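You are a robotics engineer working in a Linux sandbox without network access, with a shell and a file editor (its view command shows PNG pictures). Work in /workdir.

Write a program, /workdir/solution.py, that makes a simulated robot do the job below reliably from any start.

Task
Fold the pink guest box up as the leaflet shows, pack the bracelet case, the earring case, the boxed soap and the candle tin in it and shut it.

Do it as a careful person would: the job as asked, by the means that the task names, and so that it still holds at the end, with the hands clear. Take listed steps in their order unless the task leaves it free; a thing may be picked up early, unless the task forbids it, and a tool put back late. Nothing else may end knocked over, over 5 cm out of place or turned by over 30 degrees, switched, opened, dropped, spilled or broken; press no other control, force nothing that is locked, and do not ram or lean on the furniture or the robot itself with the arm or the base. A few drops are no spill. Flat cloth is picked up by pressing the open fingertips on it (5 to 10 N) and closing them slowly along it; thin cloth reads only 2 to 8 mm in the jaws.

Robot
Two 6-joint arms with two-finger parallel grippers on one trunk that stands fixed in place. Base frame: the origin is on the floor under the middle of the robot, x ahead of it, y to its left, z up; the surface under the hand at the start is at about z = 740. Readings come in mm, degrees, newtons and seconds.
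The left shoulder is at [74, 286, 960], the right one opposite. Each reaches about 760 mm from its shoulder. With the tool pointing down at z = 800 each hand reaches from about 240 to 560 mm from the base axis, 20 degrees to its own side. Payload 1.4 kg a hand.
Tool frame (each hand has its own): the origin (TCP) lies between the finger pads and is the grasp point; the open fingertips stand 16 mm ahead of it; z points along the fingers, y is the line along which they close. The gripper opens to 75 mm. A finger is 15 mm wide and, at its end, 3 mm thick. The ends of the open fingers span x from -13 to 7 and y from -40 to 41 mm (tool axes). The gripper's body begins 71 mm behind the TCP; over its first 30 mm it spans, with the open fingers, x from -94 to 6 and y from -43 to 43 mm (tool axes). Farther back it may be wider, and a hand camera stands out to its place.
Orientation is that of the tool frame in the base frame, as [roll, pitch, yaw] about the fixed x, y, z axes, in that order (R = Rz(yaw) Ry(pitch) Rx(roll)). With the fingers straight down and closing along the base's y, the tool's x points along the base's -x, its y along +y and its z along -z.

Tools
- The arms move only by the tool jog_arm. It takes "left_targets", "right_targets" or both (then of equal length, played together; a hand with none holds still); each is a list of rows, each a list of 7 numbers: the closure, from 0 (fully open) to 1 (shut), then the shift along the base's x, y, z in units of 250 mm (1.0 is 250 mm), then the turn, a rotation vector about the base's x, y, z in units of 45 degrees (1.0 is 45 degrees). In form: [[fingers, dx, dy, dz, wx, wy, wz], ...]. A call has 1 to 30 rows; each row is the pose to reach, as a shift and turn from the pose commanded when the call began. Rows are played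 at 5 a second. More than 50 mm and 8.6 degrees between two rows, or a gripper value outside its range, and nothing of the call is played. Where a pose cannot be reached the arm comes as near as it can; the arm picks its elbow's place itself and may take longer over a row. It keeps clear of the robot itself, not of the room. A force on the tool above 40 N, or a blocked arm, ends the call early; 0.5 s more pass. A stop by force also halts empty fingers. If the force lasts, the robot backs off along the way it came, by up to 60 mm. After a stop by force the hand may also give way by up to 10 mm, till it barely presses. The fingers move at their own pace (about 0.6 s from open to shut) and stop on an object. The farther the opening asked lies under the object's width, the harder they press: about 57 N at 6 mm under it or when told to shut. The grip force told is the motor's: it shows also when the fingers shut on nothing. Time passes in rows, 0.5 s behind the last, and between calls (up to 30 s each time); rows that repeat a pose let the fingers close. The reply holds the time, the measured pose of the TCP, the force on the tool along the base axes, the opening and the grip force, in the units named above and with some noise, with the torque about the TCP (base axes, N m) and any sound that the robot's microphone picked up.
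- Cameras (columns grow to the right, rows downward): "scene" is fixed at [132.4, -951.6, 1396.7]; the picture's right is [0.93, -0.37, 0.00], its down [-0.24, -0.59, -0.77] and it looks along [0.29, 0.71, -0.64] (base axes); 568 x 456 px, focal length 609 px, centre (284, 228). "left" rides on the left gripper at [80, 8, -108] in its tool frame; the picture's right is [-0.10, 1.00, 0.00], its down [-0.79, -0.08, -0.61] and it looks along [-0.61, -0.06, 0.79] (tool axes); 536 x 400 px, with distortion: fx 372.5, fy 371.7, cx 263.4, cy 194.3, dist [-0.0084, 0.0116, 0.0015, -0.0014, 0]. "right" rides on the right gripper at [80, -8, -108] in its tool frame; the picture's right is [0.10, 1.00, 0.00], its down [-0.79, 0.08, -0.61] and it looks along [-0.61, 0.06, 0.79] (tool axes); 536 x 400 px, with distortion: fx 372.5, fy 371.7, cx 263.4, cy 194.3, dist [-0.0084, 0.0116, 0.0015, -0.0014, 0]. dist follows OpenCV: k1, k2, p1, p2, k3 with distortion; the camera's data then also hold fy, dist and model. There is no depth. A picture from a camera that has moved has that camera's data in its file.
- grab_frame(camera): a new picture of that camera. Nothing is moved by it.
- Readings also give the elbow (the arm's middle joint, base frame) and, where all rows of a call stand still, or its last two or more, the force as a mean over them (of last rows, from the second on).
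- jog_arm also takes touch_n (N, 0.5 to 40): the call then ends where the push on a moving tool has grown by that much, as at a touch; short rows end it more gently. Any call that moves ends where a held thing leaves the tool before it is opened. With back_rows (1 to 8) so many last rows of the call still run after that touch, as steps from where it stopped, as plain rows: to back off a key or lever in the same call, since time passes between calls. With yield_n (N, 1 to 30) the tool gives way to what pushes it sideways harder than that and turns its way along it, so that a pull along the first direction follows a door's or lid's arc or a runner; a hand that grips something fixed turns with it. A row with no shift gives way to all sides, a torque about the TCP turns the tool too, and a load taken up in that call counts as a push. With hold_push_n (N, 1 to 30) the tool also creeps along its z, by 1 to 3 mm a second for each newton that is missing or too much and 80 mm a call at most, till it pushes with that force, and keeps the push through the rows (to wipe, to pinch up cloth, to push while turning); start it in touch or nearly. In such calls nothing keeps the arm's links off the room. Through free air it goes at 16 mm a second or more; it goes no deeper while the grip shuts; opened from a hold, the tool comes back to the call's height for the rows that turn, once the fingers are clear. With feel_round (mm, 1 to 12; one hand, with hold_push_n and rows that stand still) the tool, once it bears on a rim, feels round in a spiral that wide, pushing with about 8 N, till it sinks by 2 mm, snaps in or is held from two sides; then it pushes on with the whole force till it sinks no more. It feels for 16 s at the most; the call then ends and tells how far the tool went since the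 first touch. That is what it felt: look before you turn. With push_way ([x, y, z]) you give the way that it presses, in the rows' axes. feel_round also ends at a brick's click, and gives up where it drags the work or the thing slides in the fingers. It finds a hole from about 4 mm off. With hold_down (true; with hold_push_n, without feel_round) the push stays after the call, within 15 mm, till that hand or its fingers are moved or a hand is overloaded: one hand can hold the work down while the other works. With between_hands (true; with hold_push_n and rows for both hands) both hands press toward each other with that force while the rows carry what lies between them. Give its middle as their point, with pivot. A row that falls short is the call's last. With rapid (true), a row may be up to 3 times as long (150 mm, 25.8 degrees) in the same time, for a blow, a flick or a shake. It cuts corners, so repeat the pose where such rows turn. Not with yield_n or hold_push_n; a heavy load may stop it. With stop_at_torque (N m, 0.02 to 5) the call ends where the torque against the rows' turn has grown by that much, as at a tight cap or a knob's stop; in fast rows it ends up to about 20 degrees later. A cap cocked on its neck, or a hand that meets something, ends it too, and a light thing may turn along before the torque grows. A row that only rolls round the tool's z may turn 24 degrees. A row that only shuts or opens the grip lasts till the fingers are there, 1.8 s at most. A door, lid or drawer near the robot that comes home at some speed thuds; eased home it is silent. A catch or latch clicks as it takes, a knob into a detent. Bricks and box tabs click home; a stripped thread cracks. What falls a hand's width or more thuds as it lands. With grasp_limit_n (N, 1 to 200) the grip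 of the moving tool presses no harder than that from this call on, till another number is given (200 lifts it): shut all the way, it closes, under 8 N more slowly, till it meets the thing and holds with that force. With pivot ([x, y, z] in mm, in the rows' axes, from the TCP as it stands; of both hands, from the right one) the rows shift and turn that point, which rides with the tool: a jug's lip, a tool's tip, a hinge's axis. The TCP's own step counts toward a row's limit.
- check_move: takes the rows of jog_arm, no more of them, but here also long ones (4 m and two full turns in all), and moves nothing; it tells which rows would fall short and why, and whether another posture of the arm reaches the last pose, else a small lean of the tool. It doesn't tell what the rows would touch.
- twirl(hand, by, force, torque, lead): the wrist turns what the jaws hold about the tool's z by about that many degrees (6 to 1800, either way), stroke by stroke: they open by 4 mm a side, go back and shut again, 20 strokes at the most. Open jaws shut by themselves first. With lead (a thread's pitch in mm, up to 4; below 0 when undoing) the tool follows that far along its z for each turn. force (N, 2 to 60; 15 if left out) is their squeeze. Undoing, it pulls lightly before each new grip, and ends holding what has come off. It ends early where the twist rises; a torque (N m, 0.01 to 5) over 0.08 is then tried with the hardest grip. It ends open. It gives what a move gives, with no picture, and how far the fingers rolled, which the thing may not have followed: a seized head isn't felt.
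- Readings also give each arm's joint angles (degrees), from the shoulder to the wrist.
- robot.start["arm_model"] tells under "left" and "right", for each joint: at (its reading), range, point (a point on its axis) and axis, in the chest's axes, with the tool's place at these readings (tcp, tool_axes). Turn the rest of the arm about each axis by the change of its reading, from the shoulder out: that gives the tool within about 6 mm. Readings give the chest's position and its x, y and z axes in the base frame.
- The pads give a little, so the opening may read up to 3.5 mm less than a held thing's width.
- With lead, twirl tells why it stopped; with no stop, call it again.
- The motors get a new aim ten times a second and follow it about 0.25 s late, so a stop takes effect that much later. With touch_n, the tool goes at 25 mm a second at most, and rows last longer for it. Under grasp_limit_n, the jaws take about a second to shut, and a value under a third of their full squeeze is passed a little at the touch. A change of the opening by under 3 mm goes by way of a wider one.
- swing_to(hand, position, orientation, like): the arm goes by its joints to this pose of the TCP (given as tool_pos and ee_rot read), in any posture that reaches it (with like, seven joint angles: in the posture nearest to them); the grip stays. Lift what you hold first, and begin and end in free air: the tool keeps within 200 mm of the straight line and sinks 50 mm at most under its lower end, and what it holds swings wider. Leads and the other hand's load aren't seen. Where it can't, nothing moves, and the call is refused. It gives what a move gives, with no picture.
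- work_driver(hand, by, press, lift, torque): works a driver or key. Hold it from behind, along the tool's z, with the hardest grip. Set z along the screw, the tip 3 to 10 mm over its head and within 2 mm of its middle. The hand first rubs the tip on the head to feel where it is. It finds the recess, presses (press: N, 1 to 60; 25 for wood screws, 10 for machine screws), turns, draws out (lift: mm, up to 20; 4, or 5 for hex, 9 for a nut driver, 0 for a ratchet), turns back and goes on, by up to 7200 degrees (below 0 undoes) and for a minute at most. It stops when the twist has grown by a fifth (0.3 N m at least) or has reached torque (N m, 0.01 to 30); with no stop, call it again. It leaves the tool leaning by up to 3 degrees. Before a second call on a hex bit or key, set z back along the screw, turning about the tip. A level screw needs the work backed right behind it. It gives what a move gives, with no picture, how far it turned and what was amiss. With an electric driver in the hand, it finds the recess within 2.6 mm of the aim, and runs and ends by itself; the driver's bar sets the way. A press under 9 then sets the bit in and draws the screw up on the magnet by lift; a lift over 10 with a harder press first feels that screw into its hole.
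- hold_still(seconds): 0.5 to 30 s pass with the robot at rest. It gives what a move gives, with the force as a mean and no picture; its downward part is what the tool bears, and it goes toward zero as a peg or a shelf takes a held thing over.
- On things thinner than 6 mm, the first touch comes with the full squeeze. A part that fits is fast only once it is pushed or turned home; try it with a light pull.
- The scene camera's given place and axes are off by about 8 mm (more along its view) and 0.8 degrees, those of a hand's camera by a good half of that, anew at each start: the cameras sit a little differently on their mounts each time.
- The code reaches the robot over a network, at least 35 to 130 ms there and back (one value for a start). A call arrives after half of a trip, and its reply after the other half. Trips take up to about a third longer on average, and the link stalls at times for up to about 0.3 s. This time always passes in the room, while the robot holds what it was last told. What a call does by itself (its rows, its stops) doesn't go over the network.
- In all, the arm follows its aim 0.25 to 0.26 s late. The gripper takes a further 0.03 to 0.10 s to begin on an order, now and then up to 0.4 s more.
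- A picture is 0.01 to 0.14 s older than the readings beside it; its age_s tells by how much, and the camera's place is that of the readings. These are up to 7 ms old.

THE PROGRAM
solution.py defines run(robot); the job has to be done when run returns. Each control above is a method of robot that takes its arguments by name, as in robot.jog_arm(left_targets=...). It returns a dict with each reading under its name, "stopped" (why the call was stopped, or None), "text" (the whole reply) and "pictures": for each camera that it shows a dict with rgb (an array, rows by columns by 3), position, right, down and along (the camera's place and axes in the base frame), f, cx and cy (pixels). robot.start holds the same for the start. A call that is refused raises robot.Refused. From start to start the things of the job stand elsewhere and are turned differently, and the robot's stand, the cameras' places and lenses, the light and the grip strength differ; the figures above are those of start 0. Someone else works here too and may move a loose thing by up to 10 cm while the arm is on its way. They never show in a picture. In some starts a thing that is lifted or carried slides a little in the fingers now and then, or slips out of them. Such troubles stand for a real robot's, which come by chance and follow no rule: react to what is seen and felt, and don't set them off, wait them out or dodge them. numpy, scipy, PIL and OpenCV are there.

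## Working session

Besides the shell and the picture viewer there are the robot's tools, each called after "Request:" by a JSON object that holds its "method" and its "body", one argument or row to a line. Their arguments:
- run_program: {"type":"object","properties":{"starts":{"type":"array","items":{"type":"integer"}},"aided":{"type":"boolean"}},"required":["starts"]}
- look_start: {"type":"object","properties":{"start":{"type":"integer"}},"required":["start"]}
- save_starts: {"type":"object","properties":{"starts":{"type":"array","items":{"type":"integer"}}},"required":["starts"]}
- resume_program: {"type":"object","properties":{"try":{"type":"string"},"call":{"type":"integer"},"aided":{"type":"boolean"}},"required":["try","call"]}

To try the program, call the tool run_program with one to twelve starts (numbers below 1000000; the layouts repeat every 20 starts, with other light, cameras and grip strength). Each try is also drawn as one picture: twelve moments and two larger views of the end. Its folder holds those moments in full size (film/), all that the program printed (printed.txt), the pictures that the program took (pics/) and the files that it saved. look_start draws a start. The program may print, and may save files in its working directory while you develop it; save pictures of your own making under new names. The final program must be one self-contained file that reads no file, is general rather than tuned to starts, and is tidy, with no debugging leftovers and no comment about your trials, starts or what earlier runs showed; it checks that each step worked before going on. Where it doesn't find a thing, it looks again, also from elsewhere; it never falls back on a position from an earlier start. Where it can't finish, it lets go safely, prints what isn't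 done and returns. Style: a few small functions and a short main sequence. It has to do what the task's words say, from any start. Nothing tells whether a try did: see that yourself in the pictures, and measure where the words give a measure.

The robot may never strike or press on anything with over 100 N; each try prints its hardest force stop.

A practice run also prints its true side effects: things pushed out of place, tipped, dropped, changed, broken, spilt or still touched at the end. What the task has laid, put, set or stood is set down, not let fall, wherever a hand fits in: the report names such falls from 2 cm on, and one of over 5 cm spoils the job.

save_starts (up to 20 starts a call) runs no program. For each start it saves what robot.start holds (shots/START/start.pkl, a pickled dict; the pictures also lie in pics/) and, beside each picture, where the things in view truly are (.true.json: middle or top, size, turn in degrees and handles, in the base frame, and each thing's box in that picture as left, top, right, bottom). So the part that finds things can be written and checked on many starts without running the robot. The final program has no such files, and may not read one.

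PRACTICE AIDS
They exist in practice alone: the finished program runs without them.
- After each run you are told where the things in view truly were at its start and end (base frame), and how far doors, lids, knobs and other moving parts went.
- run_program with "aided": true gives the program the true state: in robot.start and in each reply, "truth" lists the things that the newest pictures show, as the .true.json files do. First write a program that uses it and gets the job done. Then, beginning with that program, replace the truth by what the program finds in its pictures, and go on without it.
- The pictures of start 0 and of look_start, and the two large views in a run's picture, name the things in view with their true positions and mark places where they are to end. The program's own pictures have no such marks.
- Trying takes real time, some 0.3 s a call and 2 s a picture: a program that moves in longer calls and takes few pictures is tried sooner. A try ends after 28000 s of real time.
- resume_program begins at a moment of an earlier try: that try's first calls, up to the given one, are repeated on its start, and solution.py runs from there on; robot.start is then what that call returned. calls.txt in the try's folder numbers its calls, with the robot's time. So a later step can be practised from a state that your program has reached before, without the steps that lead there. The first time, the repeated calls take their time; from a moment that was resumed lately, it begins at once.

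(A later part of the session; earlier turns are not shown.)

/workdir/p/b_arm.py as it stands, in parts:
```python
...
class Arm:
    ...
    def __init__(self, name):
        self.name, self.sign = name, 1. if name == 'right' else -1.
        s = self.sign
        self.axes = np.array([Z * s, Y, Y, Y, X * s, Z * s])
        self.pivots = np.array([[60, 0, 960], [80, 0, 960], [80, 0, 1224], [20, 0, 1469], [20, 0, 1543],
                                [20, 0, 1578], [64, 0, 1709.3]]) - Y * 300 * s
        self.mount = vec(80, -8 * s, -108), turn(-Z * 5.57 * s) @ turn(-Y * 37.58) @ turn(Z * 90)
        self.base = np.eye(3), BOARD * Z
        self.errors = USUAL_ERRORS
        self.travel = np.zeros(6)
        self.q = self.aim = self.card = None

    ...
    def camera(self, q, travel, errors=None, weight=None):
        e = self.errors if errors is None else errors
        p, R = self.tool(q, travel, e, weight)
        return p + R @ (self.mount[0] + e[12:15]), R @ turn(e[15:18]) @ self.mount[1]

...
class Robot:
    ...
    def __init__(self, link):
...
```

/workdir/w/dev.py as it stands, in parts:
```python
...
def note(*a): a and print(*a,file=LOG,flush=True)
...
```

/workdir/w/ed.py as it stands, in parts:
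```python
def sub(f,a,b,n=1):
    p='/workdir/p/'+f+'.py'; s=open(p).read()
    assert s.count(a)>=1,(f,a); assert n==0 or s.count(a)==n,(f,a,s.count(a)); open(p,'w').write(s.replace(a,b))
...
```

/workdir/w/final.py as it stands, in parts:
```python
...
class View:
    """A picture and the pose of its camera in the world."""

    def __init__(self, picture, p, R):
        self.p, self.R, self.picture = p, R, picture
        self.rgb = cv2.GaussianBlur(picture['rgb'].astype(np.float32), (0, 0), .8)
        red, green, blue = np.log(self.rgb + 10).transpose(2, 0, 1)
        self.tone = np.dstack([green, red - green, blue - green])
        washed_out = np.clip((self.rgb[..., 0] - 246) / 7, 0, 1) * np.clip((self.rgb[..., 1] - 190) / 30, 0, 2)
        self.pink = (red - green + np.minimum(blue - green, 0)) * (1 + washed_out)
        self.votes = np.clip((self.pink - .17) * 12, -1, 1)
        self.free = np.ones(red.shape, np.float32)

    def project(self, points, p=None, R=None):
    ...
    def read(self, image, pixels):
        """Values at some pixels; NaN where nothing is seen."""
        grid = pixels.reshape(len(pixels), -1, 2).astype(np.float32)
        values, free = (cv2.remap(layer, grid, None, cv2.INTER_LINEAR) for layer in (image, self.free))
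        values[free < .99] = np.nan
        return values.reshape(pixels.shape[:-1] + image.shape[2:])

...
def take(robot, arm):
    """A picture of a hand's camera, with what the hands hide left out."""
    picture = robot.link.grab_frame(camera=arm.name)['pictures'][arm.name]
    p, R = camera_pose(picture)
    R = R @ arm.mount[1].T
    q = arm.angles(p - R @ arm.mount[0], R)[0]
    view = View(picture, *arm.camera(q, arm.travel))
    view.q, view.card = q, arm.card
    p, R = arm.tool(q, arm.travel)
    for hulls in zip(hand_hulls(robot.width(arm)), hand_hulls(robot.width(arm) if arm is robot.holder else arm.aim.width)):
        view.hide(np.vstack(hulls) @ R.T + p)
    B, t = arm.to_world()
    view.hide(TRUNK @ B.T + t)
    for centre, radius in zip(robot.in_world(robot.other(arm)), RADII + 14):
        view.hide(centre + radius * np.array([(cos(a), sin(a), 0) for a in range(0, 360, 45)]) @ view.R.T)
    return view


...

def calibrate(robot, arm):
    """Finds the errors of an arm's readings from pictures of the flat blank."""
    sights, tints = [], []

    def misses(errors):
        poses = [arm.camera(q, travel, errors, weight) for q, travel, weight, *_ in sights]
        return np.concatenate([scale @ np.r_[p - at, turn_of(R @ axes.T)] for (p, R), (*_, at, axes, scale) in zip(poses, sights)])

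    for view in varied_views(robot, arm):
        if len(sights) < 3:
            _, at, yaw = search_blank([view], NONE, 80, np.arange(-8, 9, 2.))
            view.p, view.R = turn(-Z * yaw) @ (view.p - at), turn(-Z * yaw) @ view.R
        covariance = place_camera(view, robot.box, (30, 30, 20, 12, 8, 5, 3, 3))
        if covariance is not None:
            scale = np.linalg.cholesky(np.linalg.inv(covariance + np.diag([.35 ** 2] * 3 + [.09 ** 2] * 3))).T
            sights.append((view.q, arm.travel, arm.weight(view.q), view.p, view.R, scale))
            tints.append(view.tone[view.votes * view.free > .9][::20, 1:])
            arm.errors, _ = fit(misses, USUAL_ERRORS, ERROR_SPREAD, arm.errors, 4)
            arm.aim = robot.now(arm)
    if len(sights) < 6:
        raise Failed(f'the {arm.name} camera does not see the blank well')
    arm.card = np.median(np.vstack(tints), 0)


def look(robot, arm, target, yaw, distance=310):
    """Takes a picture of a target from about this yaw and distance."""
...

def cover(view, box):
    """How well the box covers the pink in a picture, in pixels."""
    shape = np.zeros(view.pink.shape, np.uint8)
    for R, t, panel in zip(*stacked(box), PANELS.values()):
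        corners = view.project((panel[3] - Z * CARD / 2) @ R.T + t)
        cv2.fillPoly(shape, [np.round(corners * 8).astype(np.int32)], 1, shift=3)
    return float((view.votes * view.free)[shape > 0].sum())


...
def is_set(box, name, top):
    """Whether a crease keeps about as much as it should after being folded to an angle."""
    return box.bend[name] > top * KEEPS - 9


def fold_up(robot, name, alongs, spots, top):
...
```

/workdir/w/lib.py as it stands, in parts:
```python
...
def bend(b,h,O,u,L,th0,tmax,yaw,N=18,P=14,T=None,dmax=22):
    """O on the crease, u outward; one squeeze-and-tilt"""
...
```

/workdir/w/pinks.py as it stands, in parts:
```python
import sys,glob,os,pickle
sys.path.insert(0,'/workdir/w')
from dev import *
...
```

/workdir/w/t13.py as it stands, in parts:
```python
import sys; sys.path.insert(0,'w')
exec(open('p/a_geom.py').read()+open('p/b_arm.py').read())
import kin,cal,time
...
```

```bash
cd /workdir && for d in runs/06[025]_start*; do echo "$(basename $d | cut -c1-3,10-): $(sed -n '/KEPT fold_back_ears/,/ rolled/p' $d/log.txt | grep -a ' held \| edge \| rolled' | sed 's/\[[^]]*\]//; s/| l \[[^]]*\]//; s/ f \[.*//; s/Ef[nf]=[0-9]*//g; s/^[0-9]* //; s/  */ /g' | tr '\n' ';' | cut -c1-260)"; done; cat w/exp_roll.py
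```

```text
060160: edge -0 off [ 1. 4. -4.] w 62 g 8;held -0 Sf=86 T=3 off [ 1. -17. 3.] w 15 g 0;edge -0 off [-1. 3. -3.] w 63 g 14;held -0 T=7 I=4 off [ 1. -16. 2.] w 13 g 0;edge -0 off [ 0. 5. -3.] w 62 g 13;held -0 T=29 I=23 off [-1. -5. 14.] w 52 g 14;rolled -0 F=90 T=98 I=
060161: edge 0 off [-1. 4. -2.] w 62 g 9;held 0 Sf=83 T=3 off [ 3. -16. 7.] w 22 g 0;edge 0 off [-0. 4. -2.] w 61 g 11;held 0 T=6 I=3 off [ 1. -19. 0.] w 0 g 0;edge 0 off [ 0. 3. -2.] w 63 g 8;held 0 T=28 I=23 off [ 0. -3. 17.] w 51 g 8;rolled 0 F=89 T=97 I=45 off [ 2
060162: edge 5 Sn=86 Sf=88 off [ 0. 4. -1.] w 66 g 9;held 5 T=7 I=3 off [ 3. -22. 5.] w 13 g 0;edge 5 off [ 1. 4. -1.] w 63 g 9;held 5 Sf=86 T=36 I=21 off [ 1. -5. 18.] w 51 g 8;rolled 4 F=89 T=96 I=65 off [1. 1. 9.] w 20 g 16;
060163: edge 0 off [ 0. 4. -1.] w 63 g 12;held 0 T=7 off [ 3. -17. 4.] w 17 g 0;edge 0 off [-1. 2. -2.] w 65 g 13;held 0 off [ 2. -20. 6.] w 22 g 0;edge 0 off [ 0. 3. -2.] w 65 g 12;held 0 Sf=73 off [ 12. -21. 4.] w 18 g 0;edge 0 I=2 off [-0. 3. -2.] w 63 g 11;held 0 
060164: edge -1 off [-1. 3. -1.] w 62 g 14;held -1 Sf=75 T=3 off [ 9. -23. 1.] w 0 g 0;edge -1 off [ 0. 5. -1.] w 64 g 11;held -1 T=8 I=3 off [ 1. -18. 5.] w 15 g 0;edge -1 off [-0. 4. -1.] w 64 g 11;held -1 T=32 I=21 off [-0. -4. 17.] w 52 g 13;rolled -1 F=88 T=97 I=
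060165: edge 0 | r [-74. 284. -4.] off [-1. 3. -2.] w 66 g 13;held 0 Sf=68 T=2 | r [-61. 265. 3.] off [ 12. -16. 4.] w 15 g 0;edge 0 | r [-88. 279. -4.] off [ 1. 2. -3.] w 64 g 14;held 0 T=11 I=3 | r [-90. 256. 2.] off [ -1. -21. 3.] w 14 g 0;edge 0 | r [-87. 274. -4.
060166: edge 0 off [-1. 3. -2.] w 63 g 10;held 0 Sf=87 T=6 I=6 off [ 0. -21. 4.] w 13 g 0;edge 0 off [ 1. 4. -2.] w 64 g 10;held 0 T=20 I=38 off [ 1. -8. 17.] w 47 g 11;rolled 0 F=89 T=34 I=116 off [ 2. -4. 7.] w 28 g 2;
060167: edge -1 Ebn=90 off [-0. 3. -3.] w 64 g 9;held -1 Sf=85 T=2 off [ 3. -15. 3.] w 16 g 0;edge -1 off [-1. 4. -3.] w 63 g 8;held -1 T=4 off [ 3. -11. 4.] w 16 g 0;edge -1 off [-1. 4. -3.] w 64 g 9;held -1 T=7 off [ 1. -12. 5.] w 24 g 0;edge -1 off [-0. 2. -3.] w 6
060168: edge -1 off [-0. 3. -0.] w 65 g 8;held -2 Sf=81 -32 off [ 12. -22. 6.] w 16 g 0;edge -2 T=2 off [0. 5. 0.] w 65 g 12;held -2 T=5 I=2 off [ -1. -17. 6.] w 16 g 0;edge -2 off [-0. 5. 0.] w 65 g 12;held -2 T=21 I=19 off [-1. -4. 16.] w 53 g 13;edge -2 T=6 I=4 off
060169: edge 0 off [-1. 5. -2.] w 63 g 9;held 0 Sf=87 off [ 1. -22. 2.] w 5 g 0;edge 0 Ebn=90 off [-1. 4. -2.] w 63 g 11;held 0 T=7 I=3 off [ 2. -22. -0.] w 0 g 7;edge 0 off [-2. 3. -3.] w 64 g 9;held 0 T=36 I=20 off [-2. -6. 18.] w 52 g 10;rolled 0 F=88 T=97 I=42 off
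060170: edge 2 off [-1. 3. -3.] w 62 g 14;held 2 Sf=89 T=9 I=3 off [ 2. -21. 3.] w 13 g 0;edge 2 off [-0. 3. -3.] w 64 g 10;held 2 Sf=86 T=40 I=18 off [ 1. -8. 17.] w 52 g 12;rolled 2 Sn=90 F=88 T=97 I=46 off [ 0. -1. 13.] w 26 g 6;
060171: edge -0 off [-1. 4. -2.] w 63 g 12;held -0 T=5 off [ 3. -24. -1.] w 0 g 35;edge -0 off [-1. 3. -3.] w 65 g 10;held -0 T=28 I=16 off [ 0. -5. 16.] w 52 g 10;edge -0 T=8 I=3 off [-2. 3. -2.] w 65 g 8;held -1 T=34 I=17 off [-0. -5. 16.] w 52 g 11;edge -1 off [ 1.
062172: edge -1 Sn=86 off [-0. 4. -2.] w 65 g 14;held -1 T=11 I=2 off [ -1. -18. 5.] w 17 g 0;edge -1 off [-1. 4. -2.] w 66 g 8;held -1 T=44 I=16 off [-2. -7. 18.] w 51 g 11;rolled -1 F=89 T=97 I=53 off [ 1. -1. 12.] w 24 g 3;
062173: edge 0 off [-1. 3. -2.] w 63 g 12;held 0 T=8 off [ 0. -27. 0.] w 0 g 0;edge 0 off [-0. 4. -2.] w 68 g 12;held -1 T=35 I=14 off [-1. -6. 17.] w 53 g 15;rolled 0 F=89 T=97 I=45 off [ 1. -1. 15.] w 27 g 3;
062174: edge 0 Ebn=91 off [ 0. 3. -3.] w 65 g 13;held 0 T=9 I=4 off [ 3. -24. -1.] w 0 g 39;edge 0 off [ 0. 4. -3.] w 66 g 10;held 0 T=38 I=21 off [ 1. -8. 17.] w 52 g 10;rolled 1 F=89 T=97 I=41 off [ 1. -5. 16.] w 27 g 4;
062175: edge 1 off [ 0. 3. -2.] w 64 g 13;held 1 T=11 off [ 1. -19. 5.] w 13 g 0;edge 1 off [ 0. 3. -2.] w 63 g 10;held 1 T=41 I=16 off [ 0. -8. 19.] w 51 g 12;rolled 1 F=88 T=97 I=40 off [ 1. -4. 12.] w 33 g 4;
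062176: edge 2 off [-0. 3. -2.] w 62 g 12;held 2 T=7 I=3 off [ 3. -23. -0.] w 0 g 36;edge 2 off [-2. 3. -2.] w 66 g 12;held 2 T=36 I=19 off [-0. -9. 18.] w 52 g 12;rolled 2 F=89 T=97 I=53 off [ 2. -2. 10.] w 25 g 4;
062177: edge 0 off [ 0. 3. -0.] w 62 g 14;held 0 T=8 I=3 off [ 2. -19. 4.] w 9 g 0;edge 0 off [-0. 3. -1.] w 63 g 10;held 0 T=39 I=20 off [-1. -8. 19.] w 52 g 12;rolled 0 F=89 T=97 I=57 off [-1. -3. 11.] w 23 g 3;
062178: edge -0 Ebn=91 off [-1. 3. -3.] w 64 g 13;held -0 T=4 off [ 1. -22. 4.] w 13 g 0;edge -0 -41 off [-1. 3. -3.] w 64 g 9;held -0 T=33 I=14 off [-1. -8. 17.] w 53 g 9;edge -0 T=11 I=2 off [-0. 3. -3.] w 66 g 9;held -0 T=43 I=16 off [ 0. -8. 17.] w 51 g 10;rolled 
062179: edge -1 Ebn=90 off [-1. 2. -1.] w 63 g 14;held -1 T=11 off [ -1. -18. 6.] w 19 g 0;edge -1 T=10 off [-1. 3. -1.] w 66 g 8;held -1 T=42 I=15 off [-2. -8. 18.] w 52 g 11;rolled 0 F=88 T=97 I=42 off [-0. -4. 12.] w 32 g 3;
062180: edge -0 off [ 1. 5. -1.] w 64 g 10;held -0 T=8 off [ 1. -16. 5.] w 17 g 0;edge -0 off [ 1. 5. -1.] w 67 g 9;held -0 T=34 I=16 off [-1. -3. 17.] w 51 g 10;rolled -0 F=89 T=97 I=50 off [ 1. -2. 13.] w 25 g 4;
062183: edge 0 off [-0. 2. 0.] w 67 g 13;held -1 T=33 I=17 off [ 3. -9. 19.] w 57 g 8;edge -1 T=11 I=4 off [0. 3. 0.] w 65 g 10;held -1 T=35 I=19 off [ 2. -7. 18.] w 50 g 11;rolled -1 F=89 T=97 I=49 off [ 3. -6. 10.] w 28 g 2;
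062184: edge 0 Ebn=91 off [ 1. 3. -1.] w 62 g 11;held 0 T=7 off [ 3. -17. 6.] w 16 g 0;edge 0 -34 off [-1. 4. -1.] w 64 g 8;held 0 T=31 I=18 off [-1. -6. 17.] w 53 g 14;rolled 0 F=88 T=97 I=43 off [ 2. -4. 12.] w 31 g 3;
062186: edge 1 Ebn=90 off [-0. 4. -2.] w 62 g 10;held 1 T=4 off [ 1. -20. 5.] w 17 g 0;edge 1 off [-2. 3. -3.] w 64 g 9;held 1 T=32 I=15 off [-2. -8. 17.] w 52 g 10;edge 1 T=11 I=3 off [-2. 5. -2.] w 61 g 8;held 1 T=42 I=18 off [-2. -6. 18.] w 50 g 9;rolled 1 F=89 T=9
065181: edge 0 Ebn=90 off [ 3. 4. -0.] w 63 g 12;held 0 T=7 off [ 3. -18. 6.] w 14 g 0;edge 0 off [ 1. 5. -0.] w 66 g 11;held 0 T=29 I=14 off [ 0. -5. 18.] w 53 g 11;edge 0 T=10 I=2 off [ 1. 5. -0.] w 63 g 12;held 0 T=36 I=17 off [ 0. -5. 17.] w 52 g 13;rolled 0 F=88 
065182: edge 5 off [-0. 4. -2.] w 63 g 14;held 4 T=9 I=2 off [ 5. -21. -1.] w 0 g 0;edge 5 off [-1. 3. -2.] w 64 g 12;held 5 T=40 I=16 off [-1. -8. 17.] w 52 g 10;rolled 5 Sn=90 F=88 T=97 I=45 off [ 1. -3. 13.] w 28 g 4;
065185: edge -1 Ebn=90 off [-1. 3. -2.] w 62 g 9;held -1 T=5 I=2 off [ 1. -16. 4.] w 14 g 0;edge -1 off [-2. 4. -2.] w 65 g 9;held -1 T=27 I=20 off [-2. -4. 17.] w 52 g 12;edge -1 T=9 I=6 off [-0. 5. -2.] w 62 g 8;held -1 T=31 I=24 off [-1. -4. 16.] w 52 g 11;rolled -
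065187: edge -1 off [ 1. 4. -3.] w 63 g 15;held -1 T=8 off [ 1. -18. 4.] w 15 g 0;edge -1 off [ 0. 5. -3.] w 64 g 9;held -1 T=33 I=17 off [ 0. -4. 16.] w 52 g 12;rolled -1 F=89 T=32 I=97 off [ 1. -6. 20.] w 34 g 10;
065188: 
065189: edge 0 Sf=89 off [-0. 5. -2.] w 63 g 9;held 0 T=8 I=3 off [ 1. -20. 3.] w 9 g 0;edge 0 off [-0. 3. -2.] w 63 g 10;held 0 T=36 I=22 off [-1. -7. 18.] w 50 g 9;rolled 0 F=88 T=97 I=40 off [ 0. -6. 10.] w 34 g 3;
065190: edge 2 Sn=90 off [-2. 2. -3.] w 65 g 12;held 2 T=12 off [ 1. -20. 4.] w 16 g 0;edge 2 off [-0. 3. -3.] w 61 g 12;held 2 T=41 I=17 off [-0. -9. 17.] w 51 g 12;rolled 2 Sn=90 F=88 T=97 I=44 off [ 2. -3. 13.] w 28 g 2;
065191: edge -0 off [-1. 3. -3.] w 62 g 10;held -0 T=27 I=20 off [ 1. -6. 16.] w 53 g 10;edge -0 T=9 I=6 off [-1. 3. -3.] w 60 g 8;held -1 T=31 I=33 off [ 1. -8. 15.] w 52 g 8;rolled -1 Sn=90 Sf=90 F=89 T=97 I=52 off [-0. -3. 10.] w 25 g 6;
065193: edge 0 off [-1. 3. -1.] w 64 g 10;held 0 T=5 I=5 off [ -0. -20. 6.] w 15 g 0;edge 0 off [-0. 3. -1.] w 64 g 10;held 0 T=24 I=28 off [-1. -5. 18.] w 52 g 12;rolled 0 F=89 T=97 I=49 off [-1. -4. 11.] w 27 g 6;
065195: edge 0 off [-0. 3. -1.] w 63 g 10;held 0 off [ 3. -24. 1.] w 0 g 42;edge 0 off [-0. 2. -1.] w 64 g 9;held 0 T=8 I=3 off [ 0. -17. 9.] w 24 g 0;edge 0 off [-1. 3. -1.] w 64 g 10;held 0 T=38 I=20 off [-0. -8. 19.] w 52 g 11;rolled 1 F=89 T=97 I=53 off [ 1. -4. 9
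065196: edge 1 off [-1. 5. -1.] w 64 g 13;held 1 T=10 I=3 off [ 1. -22. 2.] w 3 g 0;edge 1 off [-1. 5. -2.] w 65 g 12;held 1 T=40 I=18 off [-0. -8. 19.] w 51 g 11;rolled 1 F=89 T=97 I=53 off [ 1. -2. 12.] w 24 g 4;
065199: edge 0 off [ 1. 2. -2.] w 63 g 11;held 0 T=10 I=2 off [ 0. -21. 4.] w 12 g 0;edge 0 -41 off [-1. 2. -2.] w 66 g 9;held 0 T=40 I=17 off [-1. -7. 18.] w 52 g 10;rolled 0 F=89 T=97 I=49 off [ 0. -5. 9.] w 29 g 3;
import dev
from dev import *
def piecewise(r):
    move=r.move
    def m(arm,*aims,**kw):
        if len(aims)<15: return move(arm,*aims,**kw)
        FINE[0]=-1
        for k in range(0,len(aims),2):
            move(arm,*aims[k:k+2],**kw); b=true_box(r)[3]; n=r.now(arm)
            note('  roll',k,*(f'{AB[c]}={b.get(c,-99):.0f}' for c in ('front','ridge','inner')),(n.p-r.box.at).round(0)[1:],(n.p-arm.aim.p).round(0)[1:],round(n.width),vec(*r.reading['left_ft_force']).round(0)[1:])
        FINE[0]=1.5
    r.move=m
```

```bash
cd /workdir && grep -a -l '  roll ' runs/*/log.txt; for f in $(grep -a -l '  roll ' runs/*/log.txt | tail -3); do echo $f; grep -a '  roll \| rolled\| shut \| down ' $f | head -24 | cut -c1-130; done; echo; sed -n '/KEPT fold_front_ears/,/KEPT fold_front /p' runs/060_start163/log.txt | cut -c1-150 | head -30;  sed -n '/KEPT fold_front_ears/,/KEPT f/p' runs/060_start166/log.txt | cut -c1-150 | head -20
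```

```text
runs/061_start166/log.txt
runs/061_start166/log.txt
  roll 0 F=-0 T=10 I=4 [201.   5.] [-5.  2.] 0 [2. 1.]
  roll 2 F=0 T=12 I=5 [199.   8.] [-3. -5.] 0 [ 2. -2.]
  roll 4 F=5 T=18 I=8 [194.  25.] [ 1. -6.] 0 [ 2. -1.]
  roll 6 F=9 T=23 I=11 [185.  39.] [ 3. -6.] 0 [ 2. -3.]
  roll 8 F=14 T=27 I=14 [175.  50.] [ 6. -6.] 0 [ 1. -0.]
  roll 10 F=17 T=33 I=17 [163.  60.] [ 8. -6.] 0 [ 2. -1.]
  roll 12 F=27 T=41 I=18 [151.  68.] [4. 0.] 17 [3. 2.]
  roll 14 F=40 T=42 I=17 [139.  70.] [-0.  4.] 36 [3. 2.]
  roll 16 F=51 T=40 I=16 [131.  67.] [-1.  5.] 58 [1. 3.]
  roll 18 F=62 T=40 I=16 [116.  69.] [-0.  3.] 57 [1. 1.]
  roll 20 F=74 T=37 I=14 [99. 70.] [-3.  3.] 57 [ 2. -1.]
  roll 22 F=85 T=33 I=12 [85. 69.] [-3.  5.] 56 [2. 1.]
  roll 24 F=90 T=38 I=14 [76. 65.] [-8.  5.] 57 [1. 1.]
  roll 26 F=90 T=49 I=17 [72. 61.] [-7.  7.] 54 [1. 3.]
  roll 28 F=88 T=75 I=18 [72. 49.] [-6.  1.] 52 [1. 2.]
  roll 30 F=85 T=91 I=20 [74. 40.] [-2.  4.] 46 [1. 6.]
  roll 32 F=87 T=92 I=28 [75. 36.] [-2. 12.] 36 [0. 6.]
  roll 34 F=89 T=97 I=52 [79. 27.] [-3. 12.] 24 [-0.  6.]
284 rolled [-49.  19.] -1  Sn=90 Efn=90 Eff=90 Ebn=89 Ebf=90 F=89 T=97 I=52 | l [-64. 100.  27.] off [ 0. -3. 12.] w 24 g 3 f [ 5.
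286 shut [-49.  19.] -1  T=71 I=110 | l [-64. 107.   8.] off [  0.  -2. -12.] w 8 g 53 f [ 3. -2. -5.]
287 down [-49.  19.] -1  T=82 I=98 | l [-63. 108.  -3.] off [ 2. -2. -5.] w 9 g 10 f [ 3. -2. 19.]

KEPT fold_front_ears 487 949.6 cpu 241
491 see [56. 92.] -0.9 q0.49 err [9.9 0.5] 0.1 I=20/18 own 0.49/0.46 0.49/0.46 0.30/0.50
493 see [47. 93.] -0.6 q0.77 err [0.7 1.4] 0.4 I=21/18 own 0.77/0.98
   press [-0.2 -4.1 -3.1]
498 rolled [46. 92.] -1  Sf=82 Eff=92 F=90 T=26 I=89 | l [ 33. 167.  42.] off [ 1. -8. 28.] w 34 g 10 f [-1.  4. 13.]
RETRY Failed('the inner wall did not roll in') ['attempt', 'fold_front', 'roll_front', 'lock_front']
499 retry [46. 92.] -1  Sf=83 Eff=87 F=61 T=21 I=44 
509 see [54. 93.] -1.2 q0.54 err [7.8 1.1] -0.2 F=67/49 I=27/65 own 0.51/0.43 0.51/0.43 0.54/0.38
511 see [54. 93.] -0.9 q0.54 err [7.8 1. ] 0.1 F=50/49 I=14/65 own 0.54/0.47 0.54/0.47 0.32/0.35
515 see [53. 93.] -1.6 q0.44 err [6.8 1.4] -0.6 F=74/49 I=-2/65 own 0.41/0.28 0.41/0.28 0.44/0.07
517 see [52. 90.] -1.7 q0.54 err [ 6.2 -2.4] -0.7 F=47/49 I=20/65 own 0.54/0.34 0.54/0.34 0.34/0.02
   press [-0.3 -5.1 -2.8]
521 rolled [46. 92.] -1  Efn=89 F=80 T=35 I=79 | l [ 41. 173.  48.] off [ 2.  2. 34.] w 39 g 3 f [ 3. -2. 15.]
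RETRY Failed('the inner wall did not roll in') ['attempt', 'fold_front', 'roll_front', 'lock_front']
522 retry [46. 92.] -1  Efn=87 F=60 T=21 I=44 
532 see [54. 93.] -0.8 q0.65 err [7.9 0.7] 0.2 F=46/50 I=22/65 own 0.65/0.78
536 see [48. 93.] -0.8 q0.78 err [1.5 0.7] 0.2 F=48/50 I=20/65 own 0.78/0.75
   press [-0.8 -5.2 -3. ]
540 rolled [46. 92.] -1  Sf=87 Efn=88 Eff=88 F=80 T=36 I=84 | l [ 34. 178.  48.] off [ 1.  4. 34.] w 28 g 5 f [-1.  4. 15.]
RETRY Failed('the inner wall did not roll in') ['attempt', 'fold_front', 'roll_front', 'lock_front']
541 retry [46. 92.] -1  Efn=86 Eff=87 F=59 T=20 I=45 
551 see [45. 91.] -0.6 q0.73 err [-0.9 -0.7] 0.4 F=49/50 I=19/65 own 0.73/0.86
555 see [47. 91.] -0.7 q0.70 err [ 1.2 -1.4] 0.3 F=46/50 I=22/65 own 0.70/0.79
   press [-0.1 -4.5 -3.1]
559 rolled [46. 92.] -1  Efn=88 Eff=88 F=79 T=36 I=83 | l [ 33. 178.  48.] off [ 0.  5. 34.] w 30 g 4 f [ 3. -1. 16.]
RETRY Failed('the inner wall did not roll in') ['attempt', 'fold_front', 'roll_front', 'lock_front']
560 retry [46. 92.] -1  Efn=87 Eff=87 F=61 T=21 I=45 
570 see [52. 94.] -0.9 q0.55 err [5.6 1.6] 0.1 F=48/50 I=22/65 own 0.55/0.73 0.55/0.73 0.53/0.64
572 see [49. 92.] -0.7 q0.70 err [3.2 0.4] 0.3 F=47/50 I=22/65 own 0.70/0.79
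576 see [47. 91.] -1.0 q0.71 err [ 1.1 -1.3] -0.0 F=47/50 I=21/65 own 0.71/0.71
KEPT fold_front_ears 259 565.3 cpu 128
263 see [-53.  18.] 0.5 q0.84 err [-1.8  2.6] 0.2 I=28/24 own 0.84/0.91
   press [ 0.4 -3.8 -1.9]
268 rolled [-51.  16.] 0  Efn=90 Eff=90 F=89 T=34 I=116 | l [-66.  96.  22.] off [ 2. -4.  7.] w 28 g 2 f [ 6. -3.  3.]
270 shut [-52.  16.] 0  T=56 I=123 | l [-69. 105.   5.] off [ -0.  -1. -15.] w 8 g 54 f [ 3. -4. -7.]
271 down [-52.  17.] 0  T=60 I=119 | l [-68. 105.  -2.] off [ 1. -1. -4.] w 9 g 10 f [ 1. -1. 17.]
274 shut [-52.  17.] 0  T=56 I=123 | l [-68. 105.   9.] off [ 1. -1. -6.] w 8 g 54 f [ 5. -4. -0.]
275 down [-52.  17.] 0  T=60 I=119 | l [-68. 105.  -0.] off [ 1. -1. -2.] w 9 g 11 f [ 0. -1. 17.]
278 shut [-52.  17.] 0  T=56 I=123 | l [-68. 105.   2.] off [ 1. -1. -9.] w 8 g 53 f [ 3. -3. -0.]
279 down [-52.  17.] 0  T=60 I=119 | l [-67. 105.  -1.] off [ 1. -1. -3.] w 9 g 14 f [ 1. -2. 18.]
282 shut [-52.  17.] 0  T=57 I=123 | l [-69. 105.   5.] off [  0.  -1. -10.] w 8 g 52 f [ 3. -2. -1.]
283 down [-52.  17.] 0  Sn=90 T=60 I=119 | l [-68. 105.   1.] off [ 1. -1. -1.] w 9 g 14 f [-1.  1. 19.]
RETRY Failed('the tabs did not click home') ['attempt', 'fold_front', 'roll_front']
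285 retry [-52.  17.] 0  Efn=87 Eff=88 F=52 T=34 I=71 
295 see [-52.  19.] 0.7 q0.78 err [0.  1.7] 0.4 F=48/52 I=60/105 own 0.78/0.59
299 see [-55.  16.] 0.8 q0.79 err [-2.4 -0.8] 0.5 F=52/52 I=57/105 own 0.79/0.78
   press [-0.2 -4.1 -2.1]
303 rolled [-52.  17.] 0  Efn=89 Eff=91 F=75 T=22 I=100 | l [-46.  97.  27.] off [-0. -1. 13.] w 51 g 8 f [ 2. -1.  6.]
305 shut [-52.  17.] 0  Eff=89 F=79 T=4 I=118 | l [-46.  96.  19.] off [-0. -8. -1.] w 46 g 54 f [ 6. -3. -2.]
306 down [-52.  17.] 0  Efn=91 Eff=91 T=11 I=114 | l [-48.  94.   6.] off [ -2. -10.   4.] w 47 g 8 f [-2. -1. 20.]
```

```bash
cd /workdir && sed -n '/KEPT find_items/,/KEPT fold_back_ears/p' runs/065_start187/log.txt | cut -c1-190; for d in runs/06[025]_start* runs/058_start*; do echo -n "$(basename $d | cut -c1-3,10-): $(grep -a ' see .*Sf=.*Sn=.*E[fb]f=' $d/log.txt | grep -a -o 'Sf=[0-9/]* Sn=[0-9/]*' | head -2| tr '\n' ' ') ; "; done
```

```text
KEPT find_items 91 148.6 cpu 53
94 edge [-1.  0.] 0   | r [-111.  -68.   -4.] off [-5. -2. -2.] w 61 g 14 f [-1. -3. 16.]
96 held [-1.  0.] 0  Sn=8 | r [-86. -68.   0.] off [21. -2.  2.] w 14 g 0 f [-1. -0. 14.]
101 see [-1.  1.] -0.1 q0.75 err [-0.4  1.2] -0.5 Sn=10/8 own 0.75/0.62
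104 edge [-3.  0.] 0   | r [-113.  -64.   -4.] off [-6.  1. -3.] w 60 g 12 f [ 1. -1. 16.]
106 held [ 1. -0.] 0  Sn=43 | r [-103.  -66.   11.] off [ 4. -1. 12.] w 49 g 11 f [-1. -1. 14.]
112 see [3. 1.] -0.1 q0.80 err [1.9 1. ] -0.5 Sn=19/19 own 0.80/0.96
   sweep right [-112.   -65.7    5.4] 0 [ 0.2 82.   0. ] 44.0
   press [-1.   4.7 -3.7]
118 top [ 2. -0.] 0  Sn=148 Efn=-31 Ebn=-31 | r [-10. -66.  17.] off [-3. -1. -1.] w 75 g 1 f [-8. -2. 16.]
125 see [3. 1.] 0.3 q0.76 err [0.6 1.2] -0.0 Sn=90/91 Efn=-33/-34 Ebn=-32/-33 own 0.76/0.72
bring [ 437.3 -121.7] [-61.3  35.7   0. ] 0
132 see [-57.  35.] -0.6 q0.88 err [1.3 1. ] 0.0 Sn=88/89 own 0.88/0.97
135 edge [-58.  34.] -1   | r [ 49. -29.  -6.] off [ 0.  3. -5.] w 64 g 14 f [ 6.  2. 16.]
137 held [-58.  34.] -1  Sn=88 Sf=8 Ebn=-33 | r [ 20. -32.  -3.] off [-28.   0.  -2.] w 4 g 0 f [ 0.  2. 10.]
142 see [-57.  32.] -0.8 q0.79 err [ 1.  -1.5] -0.1 Sf=8/8 own 0.79/0.97
145 edge [-57.  34.] -1   | r [ 49. -33.  -6.] off [ 0.  2. -4.] w 64 g 10 f [ 7.  2. 15.]
147 held [-66.  34.] -1  Sf=39 | r [ 39. -33.   8.] off [-9.  3. 10.] w 49 g 16 f [ 1.  1. 14.]
153 see [-67.  34.] -0.2 q0.80 err [ 0.1 -0.2] 0.5 Sf=19/20 own 0.80/0.95
   sweep right [111.6 -66.3   5.4] 0 [ 0.3 82.   0. ] 44.0
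   press [-5.9  5.8 -6. ]
   ! 159 ['stopped in row 1 (right hand): the arm was blocked (hand on something outside); the commanded pose is now the measured one']
RETRY HeldUp('stopped in row 1 (right hand): the arm was blocked (hand on something outside); the commanded pose is now the measured one') ['attempt', 'fold_sides', 'fold_up', 'sweep', 'move
159 retry [-67.  34.] -1  Sf=126 Efn=-34 Eff=-18 Ebf=-18 
169 see [-102.   36.] -4.5 q0.94 err [1.7 1.6] 0.2 Sf=81/79 Eff=-17/-18 Ebf=-19/-18 own 0.94/0.98
KEPT fold_sides 169 351.0 cpu 96
bring [332.8 -87.1] [15.2  6.1  0. ] 4
176 see [-85.  40.] -0.6 q0.89 err [1.1 1.5] 0.1 Sf=81/79 Sn=88/88 own 0.89/0.94
181 see [-86.  39.] -0.6 q0.81 err [ 0.7 -0.2] 0.1 Sf=81/79 Sn=88/88 Ebf=-18/-18 Ebn=-33/-33 own 0.81/0.85
   press [ 0.5  5.  -3.7]
   ear 35 107
185 at [-87.  39.] -1   | r [ 21. -89.  36.] off [0. 1. 2.] w 45 g 0 f [ 0. -0.  1.]
   closing 21 0.1
187 pinch [-87.  39.] -1  Sf=90 | r [ 14. -89.  34.] off [1. 1. 0.] w 2 g 41 f [ 6.  2. -1.]
188 top [-87.  39.] -1  Ebf=157 | r [-16. -11.  33.] off [-1.  0. -1.] w 2 g 24 f [-4. -0.  0.]
   ear 29 -60
192 at [-87.  39.] -1  Sf=80 | r [-191.  -80.   37.] off [1. 1. 3.] w 52 g 0 f [-0. -1.  1.]
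   closing 33 0.1
   closing 17 0.0
195 pinch [-87.  39.] -1  Ebn=31 | r [-152.  -83.   36.] off [0. 2. 2.] w 2 g 29 f [-0.  1. -0.]
196 top [-87.  39.] -1  Ebn=157 Ebf=91 | r [-157.   -9.   34.] off [1. 1. 0.] w 2 g 29 f [2. 3. 0.]
KEPT fold_back_ears 201 445.8 cpu 116
060160: Sf=90/89 Sn=90/89 Sf=88/86 Sn=91/89  ; 060161: Sf=93/91 Sn=89/90 Sf=85/83 Sn=90/90  ; 060162: Sf=88/87 Sn=86/86 Sf=87/86 Sn=87/86  ; 060163: Sf=87/87 Sn=91/92 Sf=74/73 Sn=91/89  ; 060164: Sf=92/90 Sn=92/91 Sf=77/75 Sn=90/91  ; 060165: Sf=87/86 Sn=89/89 Sf=88/86 Sn=90/90  ; 060166: Sf=94/93 Sn=89/88 Sf=88/87 Sn=91/90  ; 060167: Sf=92/91 Sn=88/88 Sf=87/85 Sn=90/89  ; 060168: Sf=92/91 Sn=91/90 Sf=83/82 Sn=91/90  ; 060169: Sf=90/89 Sn=90/89 Sf=89/87 Sn=89/89  ; 060170: Sf=92/91 Sn=89/88 Sf=87/86 Sn=91/89  ; 060171: Sf=85/84 Sn=91/91 Sf=86/84 Sn=90/90  ; 062172: Sf=88/86 Sn=85/85 Sf=89/86 Sn=85/86  ; 062173: Sf=92/90 Sn=90/89 Sf=91/90 Sn=91/90  ; 062174: Sf=91/90 Sn=89/89 Sf=91/90 Sn=91/90  ; 062175: Sf=93/92 Sn=89/88 Sf=91/90 Sn=90/89  ; 062176: Sf=93/92 Sn=89/88 Sf=91/90 Sn=90/90  ; 062177: Sf=90/89 Sn=92/92 Sf=91/90 Sn=91/90  ; 062178: Sf=90/90 Sn=89/89 Sf=93/90 Sn=90/90  ; 062179: Sf=91/90 Sn=89/89 Sf=92/90 Sn=90/90  ; 062180: Sf=91/90 Sn=90/89 Sf=92/90 Sn=90/90  ; 062183: Sf=87/86 Sn=89/89 Sf=88/86 Sn=91/90  ; 062184: Sf=91/90 Sn=91/90 Sf=91/90 Sn=91/90  ; 062186: Sf=94/92 Sn=87/89 Sf=90/89 Sn=92/90  ; 065181: Sf=92/90 Sn=90/90 Sf=91/90 Sn=90/90  ; 065182: Sf=88/88 Sn=90/90 Sf=89/88 Sn=90/89  ; 065185: Sf=88/86 Sn=88/88 Sf=88/86 Sn=91/90  ; 065187: Sf=81/79 Sn=88/88 Sf=81/80 Sn=91/90  ; 065188:  ; 065189: Sf=89/88 Sn=89/89 Sf=89/88 Sn=90/89  ; 065190: Sf=94/93 Sn=88/88 Sf=91/89 Sn=92/90  ; 065191: Sf=87/86 Sn=92/91 Sf=88/86 Sn=91/89  ; 065193: Sf=91/90 Sn=90/89 Sf=91/90 Sn=90/90  ; 065195: Sf=93/92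 Sn=89/88 Sf=93/90 Sn=89/90  ; 065196: Sf=87/86 Sn=89/89 Sf=87/86 Sn=91/90  ; 065199: Sf=94/92 Sn=90/90 Sf=92/90 Sn=90/89  ; 058141: Sf=93/92 Sn=92/92 Sf=84/82 Sn=89/90  ; 058142: Sf=90/90 Sn=89/88 Sf=82/80 Sn=90/89  ; 058143: Sf=88/87 Sn=87/88 Sf=89/87 Sn=87/88  ; 058144: Sf=92/91 Sn=91/91 Sf=91/90 Sn=90/91  ; 058147: Sf=93/91 Sn=89/89 Sf=82/80 Sn=90/90  ; 058148: Sf=93/91 Sn=90/91 Sf=83/82 Sn=90/89  ; 058151:  ; 058152: Sf=94/92 Sn=85/86 Sf=85/83 Sn=79/86  ; 058153: Sf=91/91 Sn=89/89 Sf=92/91 Sn=90/90  ; 058154: Sf=91/90 Sn=88/88 Sf=87/84 Sn=89/89  ; 058155: Sf=94/93 Sn=88/88 Sf=88/86 Sn=89/90  ; 058159: Sf=92/91 Sn=90/90 Sf=88/85 Sn=90/89  ; 
```

```bash
cd /workdir && cp -r p w/p_065 && python3 - <<'E'
import sys; sys.path.insert(0,'/workdir/w')
from ed import *
sub('c_see','''    def __init__(self, picture, p, R):
        self.p, self.R, self.picture = p, R, picture''','''    def __init__(self, picture, p, R, cast=NONE):
        self.p, self.R, self.picture = p, R, picture''')
sub('c_see','red, green, blue = np.log(self.rgb + 10).transpose(2, 0, 1)','red, green, blue = (np.log(self.rgb + 10) - np.float32(cast)).transpose(2, 0, 1)')
sub('c_see','view = View(picture, *arm.camera(q, arm.travel))','view = View(picture, *arm.camera(q, arm.travel), arm.cast)')
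sub('c_see','''def cover(view, box):''','''def balance_colours(robot, arm):
    """Finds how much of a camera's colour cast has to be taken out for the flat blank to look pink."""
    arm.cast = NONE
    view = look(robot, arm, vec(0, -60, 0), 0)
    pixels = view.project(np.array(list(product(range(-50, 51, 10), range(-250, 101, 10), [0.]))))
    tints = view.read(view.tone, pixels)[view.read(view.rgb, pixels).max(1) < 240, 1:]
    if len(tints) > 40:
        tint = np.median(tints, 0)
        arm.cast = np.insert(tint - np.clip(tint, (.27, 0), (.33, .06)), 1, 0)
    note('cast', arm.name, len(tints), arm.cast * 100)


def cover(view, box):''')
sub('b_arm' if 'self.q = self.aim = self.card = None' in open('p/b_arm.py').read() else 'a_geom','''        self.travel = np.zeros(6)
''','''        self.travel, self.cast = np.zeros(6), NONE
''')
sub('f_main','''            calibrate(robot, arm)
''','''            balance_colours(robot, arm)
            calibrate(robot, arm)
''')
sub('e_fold','''    """Whether a crease keeps about as much as it should after being folded to an angle."""
    return box.bend[name] > top * KEEPS - 9''','''    """Whether a crease keeps about as much as it should after being folded to an angle.

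    A side has to be nearly square, or its front ear would stand too high for the front wall to roll over it."""
    return box.bend[name] > top * KEEPS - (5.5 if 'side' in name else 9)''')
E
cat p/d_pack.py
```

```text
# ---------------------------------------------------------------- moving the items

def grip_aim(item, at, yaw, spin, lean, clearance):
    """The jaws across an item that lies so, the hand leaning about their closing line."""
    across = item.size[0 if spin % 180 == 90 else 1]
    return Aim(at - 4.5 * Z, down(yaw + spin, lean, yaw + spin), min(OPEN, across + clearance))


def carry_plans(robot, item, goals, leans, skews):
    """Ways to pick an item up and set it down at one of the goals, given as (middle, yaw)."""
    spins = range(0, 360, 30 if item.round else 180 if item.size[0] > OPEN else 90)
    arms, things, plans = {robot.nearer(item.at + Y * d): 0 for d in (0, -120, 120)}, robot.things(but=item), []
    for skew, lean, spin, arm in product(skews, leans, spins, arms):
        pick = grip_aim(item, item.at, heading(item.R) + skew, spin, lean, 24 + abs(skew))
        fresh = all(norm(turn_of(pick.R @ R.T)) > 28 for R in item.missed[-2:])
        if fresh and len(plans) < 300 and arm.survey([pick, raised(pick, pick.p[2] + 30)], things)[0] > -8:
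            puts = [grip_aim(item, at, yaw, again, lean, 8 + abs(skew)) for (at, yaw), again in product(goals, spins)
                    if item.period < 180 or (again - spin) % 180 == 0]
            plans += [(arm, [pick, raised(put, 80), put]) for put in puts]
    return plans


def grips(robot, arm, item):
    return robot.width(arm) > item.size[1] - 8


def pick_up(robot, arm, item, pick):
    """Looks again from just above the item and grasps it; False if it was not there."""
    robot.fly(arm, robot.highest(arm, pick._replace(p=pick.p + 20 * Z - 14 * pick.R[:, 2], width=OPEN), pick.p[2] + 64))
    at, yaw = item.at, heading(item.R)
    TAG[0] = 'pick ' + item.name
    if not fit_item(item, take(robot, arm)) or norm(item.at - at) > 25:
        return False
    pick = pick._replace(p=pick.p + item.at - at, R=turn(Z * (heading(item.R) - yaw) * (not item.round)) @ pick.R)
    robot.move(arm, pick._replace(p=pick.p + 26 * Z))
    pick = pick._replace(p=pick.p + robot.home_in(arm))
    robot.move(arm, pick._replace(rows=4), pick._replace(rows=1))
    tell(robot, 'at', arm)
    if robot.now(arm).p[2] < item.at[2] + 4:
        robot.shut(arm, 30)
        tell(robot, 'shut', arm)
        if grips(robot, arm, item):
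            hand = robot.now(arm)
            item.seat, item.at, robot.holder = (hand.R.T @ (item.at - hand.p), hand.R.T @ item.R), None, arm
            item.missed = []
            return True
    item.missed.append(pick.R)
    robot.move(arm, pick._replace(rows=3), pick._replace(p=pick.p + 30 * Z))
    return False


def follow(item, hand):
    item.at, item.R = hand.p + hand.R @ item.seat[0], hand.R @ item.seat[1]


def put_down(robot, arm, item, put):
    """Carries the item, sees how it sits in the jaws and sets it down; False if it is then not seen there."""
    held = put._replace(width=0.)
    robot.fly(arm, robot.highest(arm, held, max(held.p[2] + 25, robot.clearance(held.p, held.p) - 10)))
    if not grips(robot, arm, item):
        raise HeldUp(f'the {item.name} slipped out')
    hand = robot.now(arm)
    TAG[0] = 'held ' + item.name
    follow(item, hand)
    fit_item(item, take(robot, arm), (8, 8, 7, 6, 6, 6))
    item.seat, item.at = (hand.R.T @ (item.at - hand.p), hand.R.T @ item.R), None
    note('   seat', item.seat[0])
    held = held._replace(p=put.p + 4.5 * Z - held.R @ item.seat[0])
    robot.move(arm, held._replace(p=held.p + 30 * Z))
    held = held._replace(p=held.p + robot.home_in(arm))
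    robot.move(arm, held._replace(p=held.p + 8 * Z), held._replace(force=-4 * Z, rows=4))
    tell(robot, 'down', arm)
    follow(item, robot.now(arm))
    item.R, robot.holder, put = turn(Z * heading(item.R)), None, held._replace(width=put.width)
    robot.move(arm, put._replace(rows=3), put._replace(rows=1), raised(put, 70))
    robot.move(arm, raised(put, 70)._replace(width=OPEN, rows=2))
    TAG[0] = 'put ' + item.name
    return fit_item(item, take(robot, arm))


def shift_item(robot, item, goals, leans, skews=(0,), least=-8):
    """Tries to pick an item up and set it down at one of the goals; ends knowing where it then is."""
    plans = carry_plans(robot, item, goals, leans, skews)
    arm, (pick, _, put), _ = robot.choose(plans, robot.things(but=item), least=least, enough=9)
    try:
        if pick_up(robot, arm, item, pick) and put_down(robot, arm, item, put):
            return
    except HeldUp:
        item.at = robot.now(arm).p
        robot.wait(1)
        robot.holder = robot.holder if grips(robot, arm, item) else None
        robot.free()
        if robot.holder:
            put_down(robot, arm, item, pick)
    find_again(robot, item, item.at)


def free_places(robot, item, zone):
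    """Level places for an item, clear of a zone and of the other items, the best first."""
    others, places, handy = robot.things(False, item), [], robot.box.at[0] - robot.in_base(robot.nearer(item.at))[0] + 390
    for x, y, yaw in product(range(-120, 121, 20), range(240, 500, 20), (0, 90)[:1 + (item.size[0] > item.size[1])]):
        at = vec(x, y if robot.nearer(item.at) is robot.left else -60 - y, 0)
        outline = item.outline(16) @ turn(Z * yaw).T + at
        on_board = (abs(outline[:, :2] - (0, -22)) < (150, 435)).all(1)
        if on_board.all() or abs(outline[:, 1] + 22).min() > 448:
            room = min(distance(outline, zone) - 10, 2 * (distance(outline, others) - 25), 70)
            if room > 0:
                level = -CARD if on_board.all() else -12
                cost = .1 * abs(y) + .6 * max(abs(x - handy) - 50, 0) - room - 2 * level
                places.append((cost, at + Z * (level + item.size[2] / 2), yaw))
    return [place[1:] for place in sorted(places, key=lambda place: place[0])[:12]]


def set_aside(robot, item, zone):
    shift_item(robot, item, free_places(robot, item, zone), (0, 15, -15, 30, -30, 38, 44), (0, 15, -15, 28, -28))


def tip_aims(item, way, yaw, lean):
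    """The jaws grip a standing item, tilt it about its foot until it overbalances, and draw back from under it."""
    grip = Aim(item.at - 2 * Z, down(yaw, lean, yaw), item.size[1] + 26)
    foot = item.at + (way * item.size[1] - Z * item.size[2]) / 2
    tilts = [turn(np.cross(Z, way) * angle) for angle in (15, 30, 42)]
    tilted = [Aim(foot + tilt @ (grip.p - foot), tilt @ grip.R, 0.) for tilt in tilts]
    loose = tilted[-1]._replace(p=tilted[-1].p - tilts[-1] @ way * 15, width=item.size[1] + 36, rows=4)
    return [grip, *tilted, loose, loose._replace(p=loose.p + way * 45 + 22 * Z, rows=6)]


def lay_flat(robot, item):
    """Tips an item over that stands on its edge, or else moves it to where there is room for that."""
    others, yaw = np.vstack([robot.box.rims(), robot.things(False, item)]), heading(item.R)
    ways = [way for way in (turn(Z * yaw) @ Y, turn(Z * yaw) @ -Y)
            if min(distance(item.rim() + way * d, others) for d in (0, 45)) > 20 and (item.at + way * 45)[1] < 490]
    plans = [(arm, tip_aims(item, way, yaw + spin, lean))
             for way, lean, arm, spin in product(ways, (0, 15, -15, 30), (robot.left, robot.right), (0, 180))]
    try:
        arm, aims, _ = robot.choose(plans, robot.things(but=item), least=0, enough=9)
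    except NoRoom:
        return set_aside(robot, item, others)
    robot.fly(arm, aims[0])
    robot.shut(arm, 15)
    robot.move(arm, *aims[1:])
    find_again(robot, item, item.at)


def clear(robot, zone):
    """Moves the items out of a zone, given as points."""
    for item, _ in product(robot.items, range(4)):
        if distance(item.rim(), zone) < 9 and not is_packed(robot.box, item):
            note('in the way', item.name)
            set_aside(robot, item, np.vstack([zone, robot.box.rims()]))


def is_packed(box, item):
    """Whether an item lies low in the box and leaves room for the lid's wings and flap."""
    x, y, z = ((item.rim() - box.at) @ turn(Z * box.yaw)).T
    return abs(x).max() < 78 and -90 < y.min() and y.max() < 78 and z.max() < 51 and item.roll != ON_EDGE


def pack(robot, item):
    """Puts an item in its place in the box, by way of a handier place if it has to be gripped anew."""
    box, least = robot.box, 3
    goal = box.place(*item.place, item.own_size[2] / 2)
    for tries in range(9):
        if is_packed(box, item) and norm(item.at - goal) < 8 + 4 * tries:
            return
        try:
            if item.roll == ON_EDGE:
                lay_flat(robot, item)
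            else:
                shift_item(robot, item, [(goal, box.yaw)], (0, 12, 24, -12, -24), least=least)
        except NoRoom:
            if is_packed(box, item):
                return
            least, item.missed = least - 3, []
            if norm(item.at - goal) > 150:
                set_aside(robot, item, box.rims())
    raise Failed(f'the {item.name} is not in its place')
```

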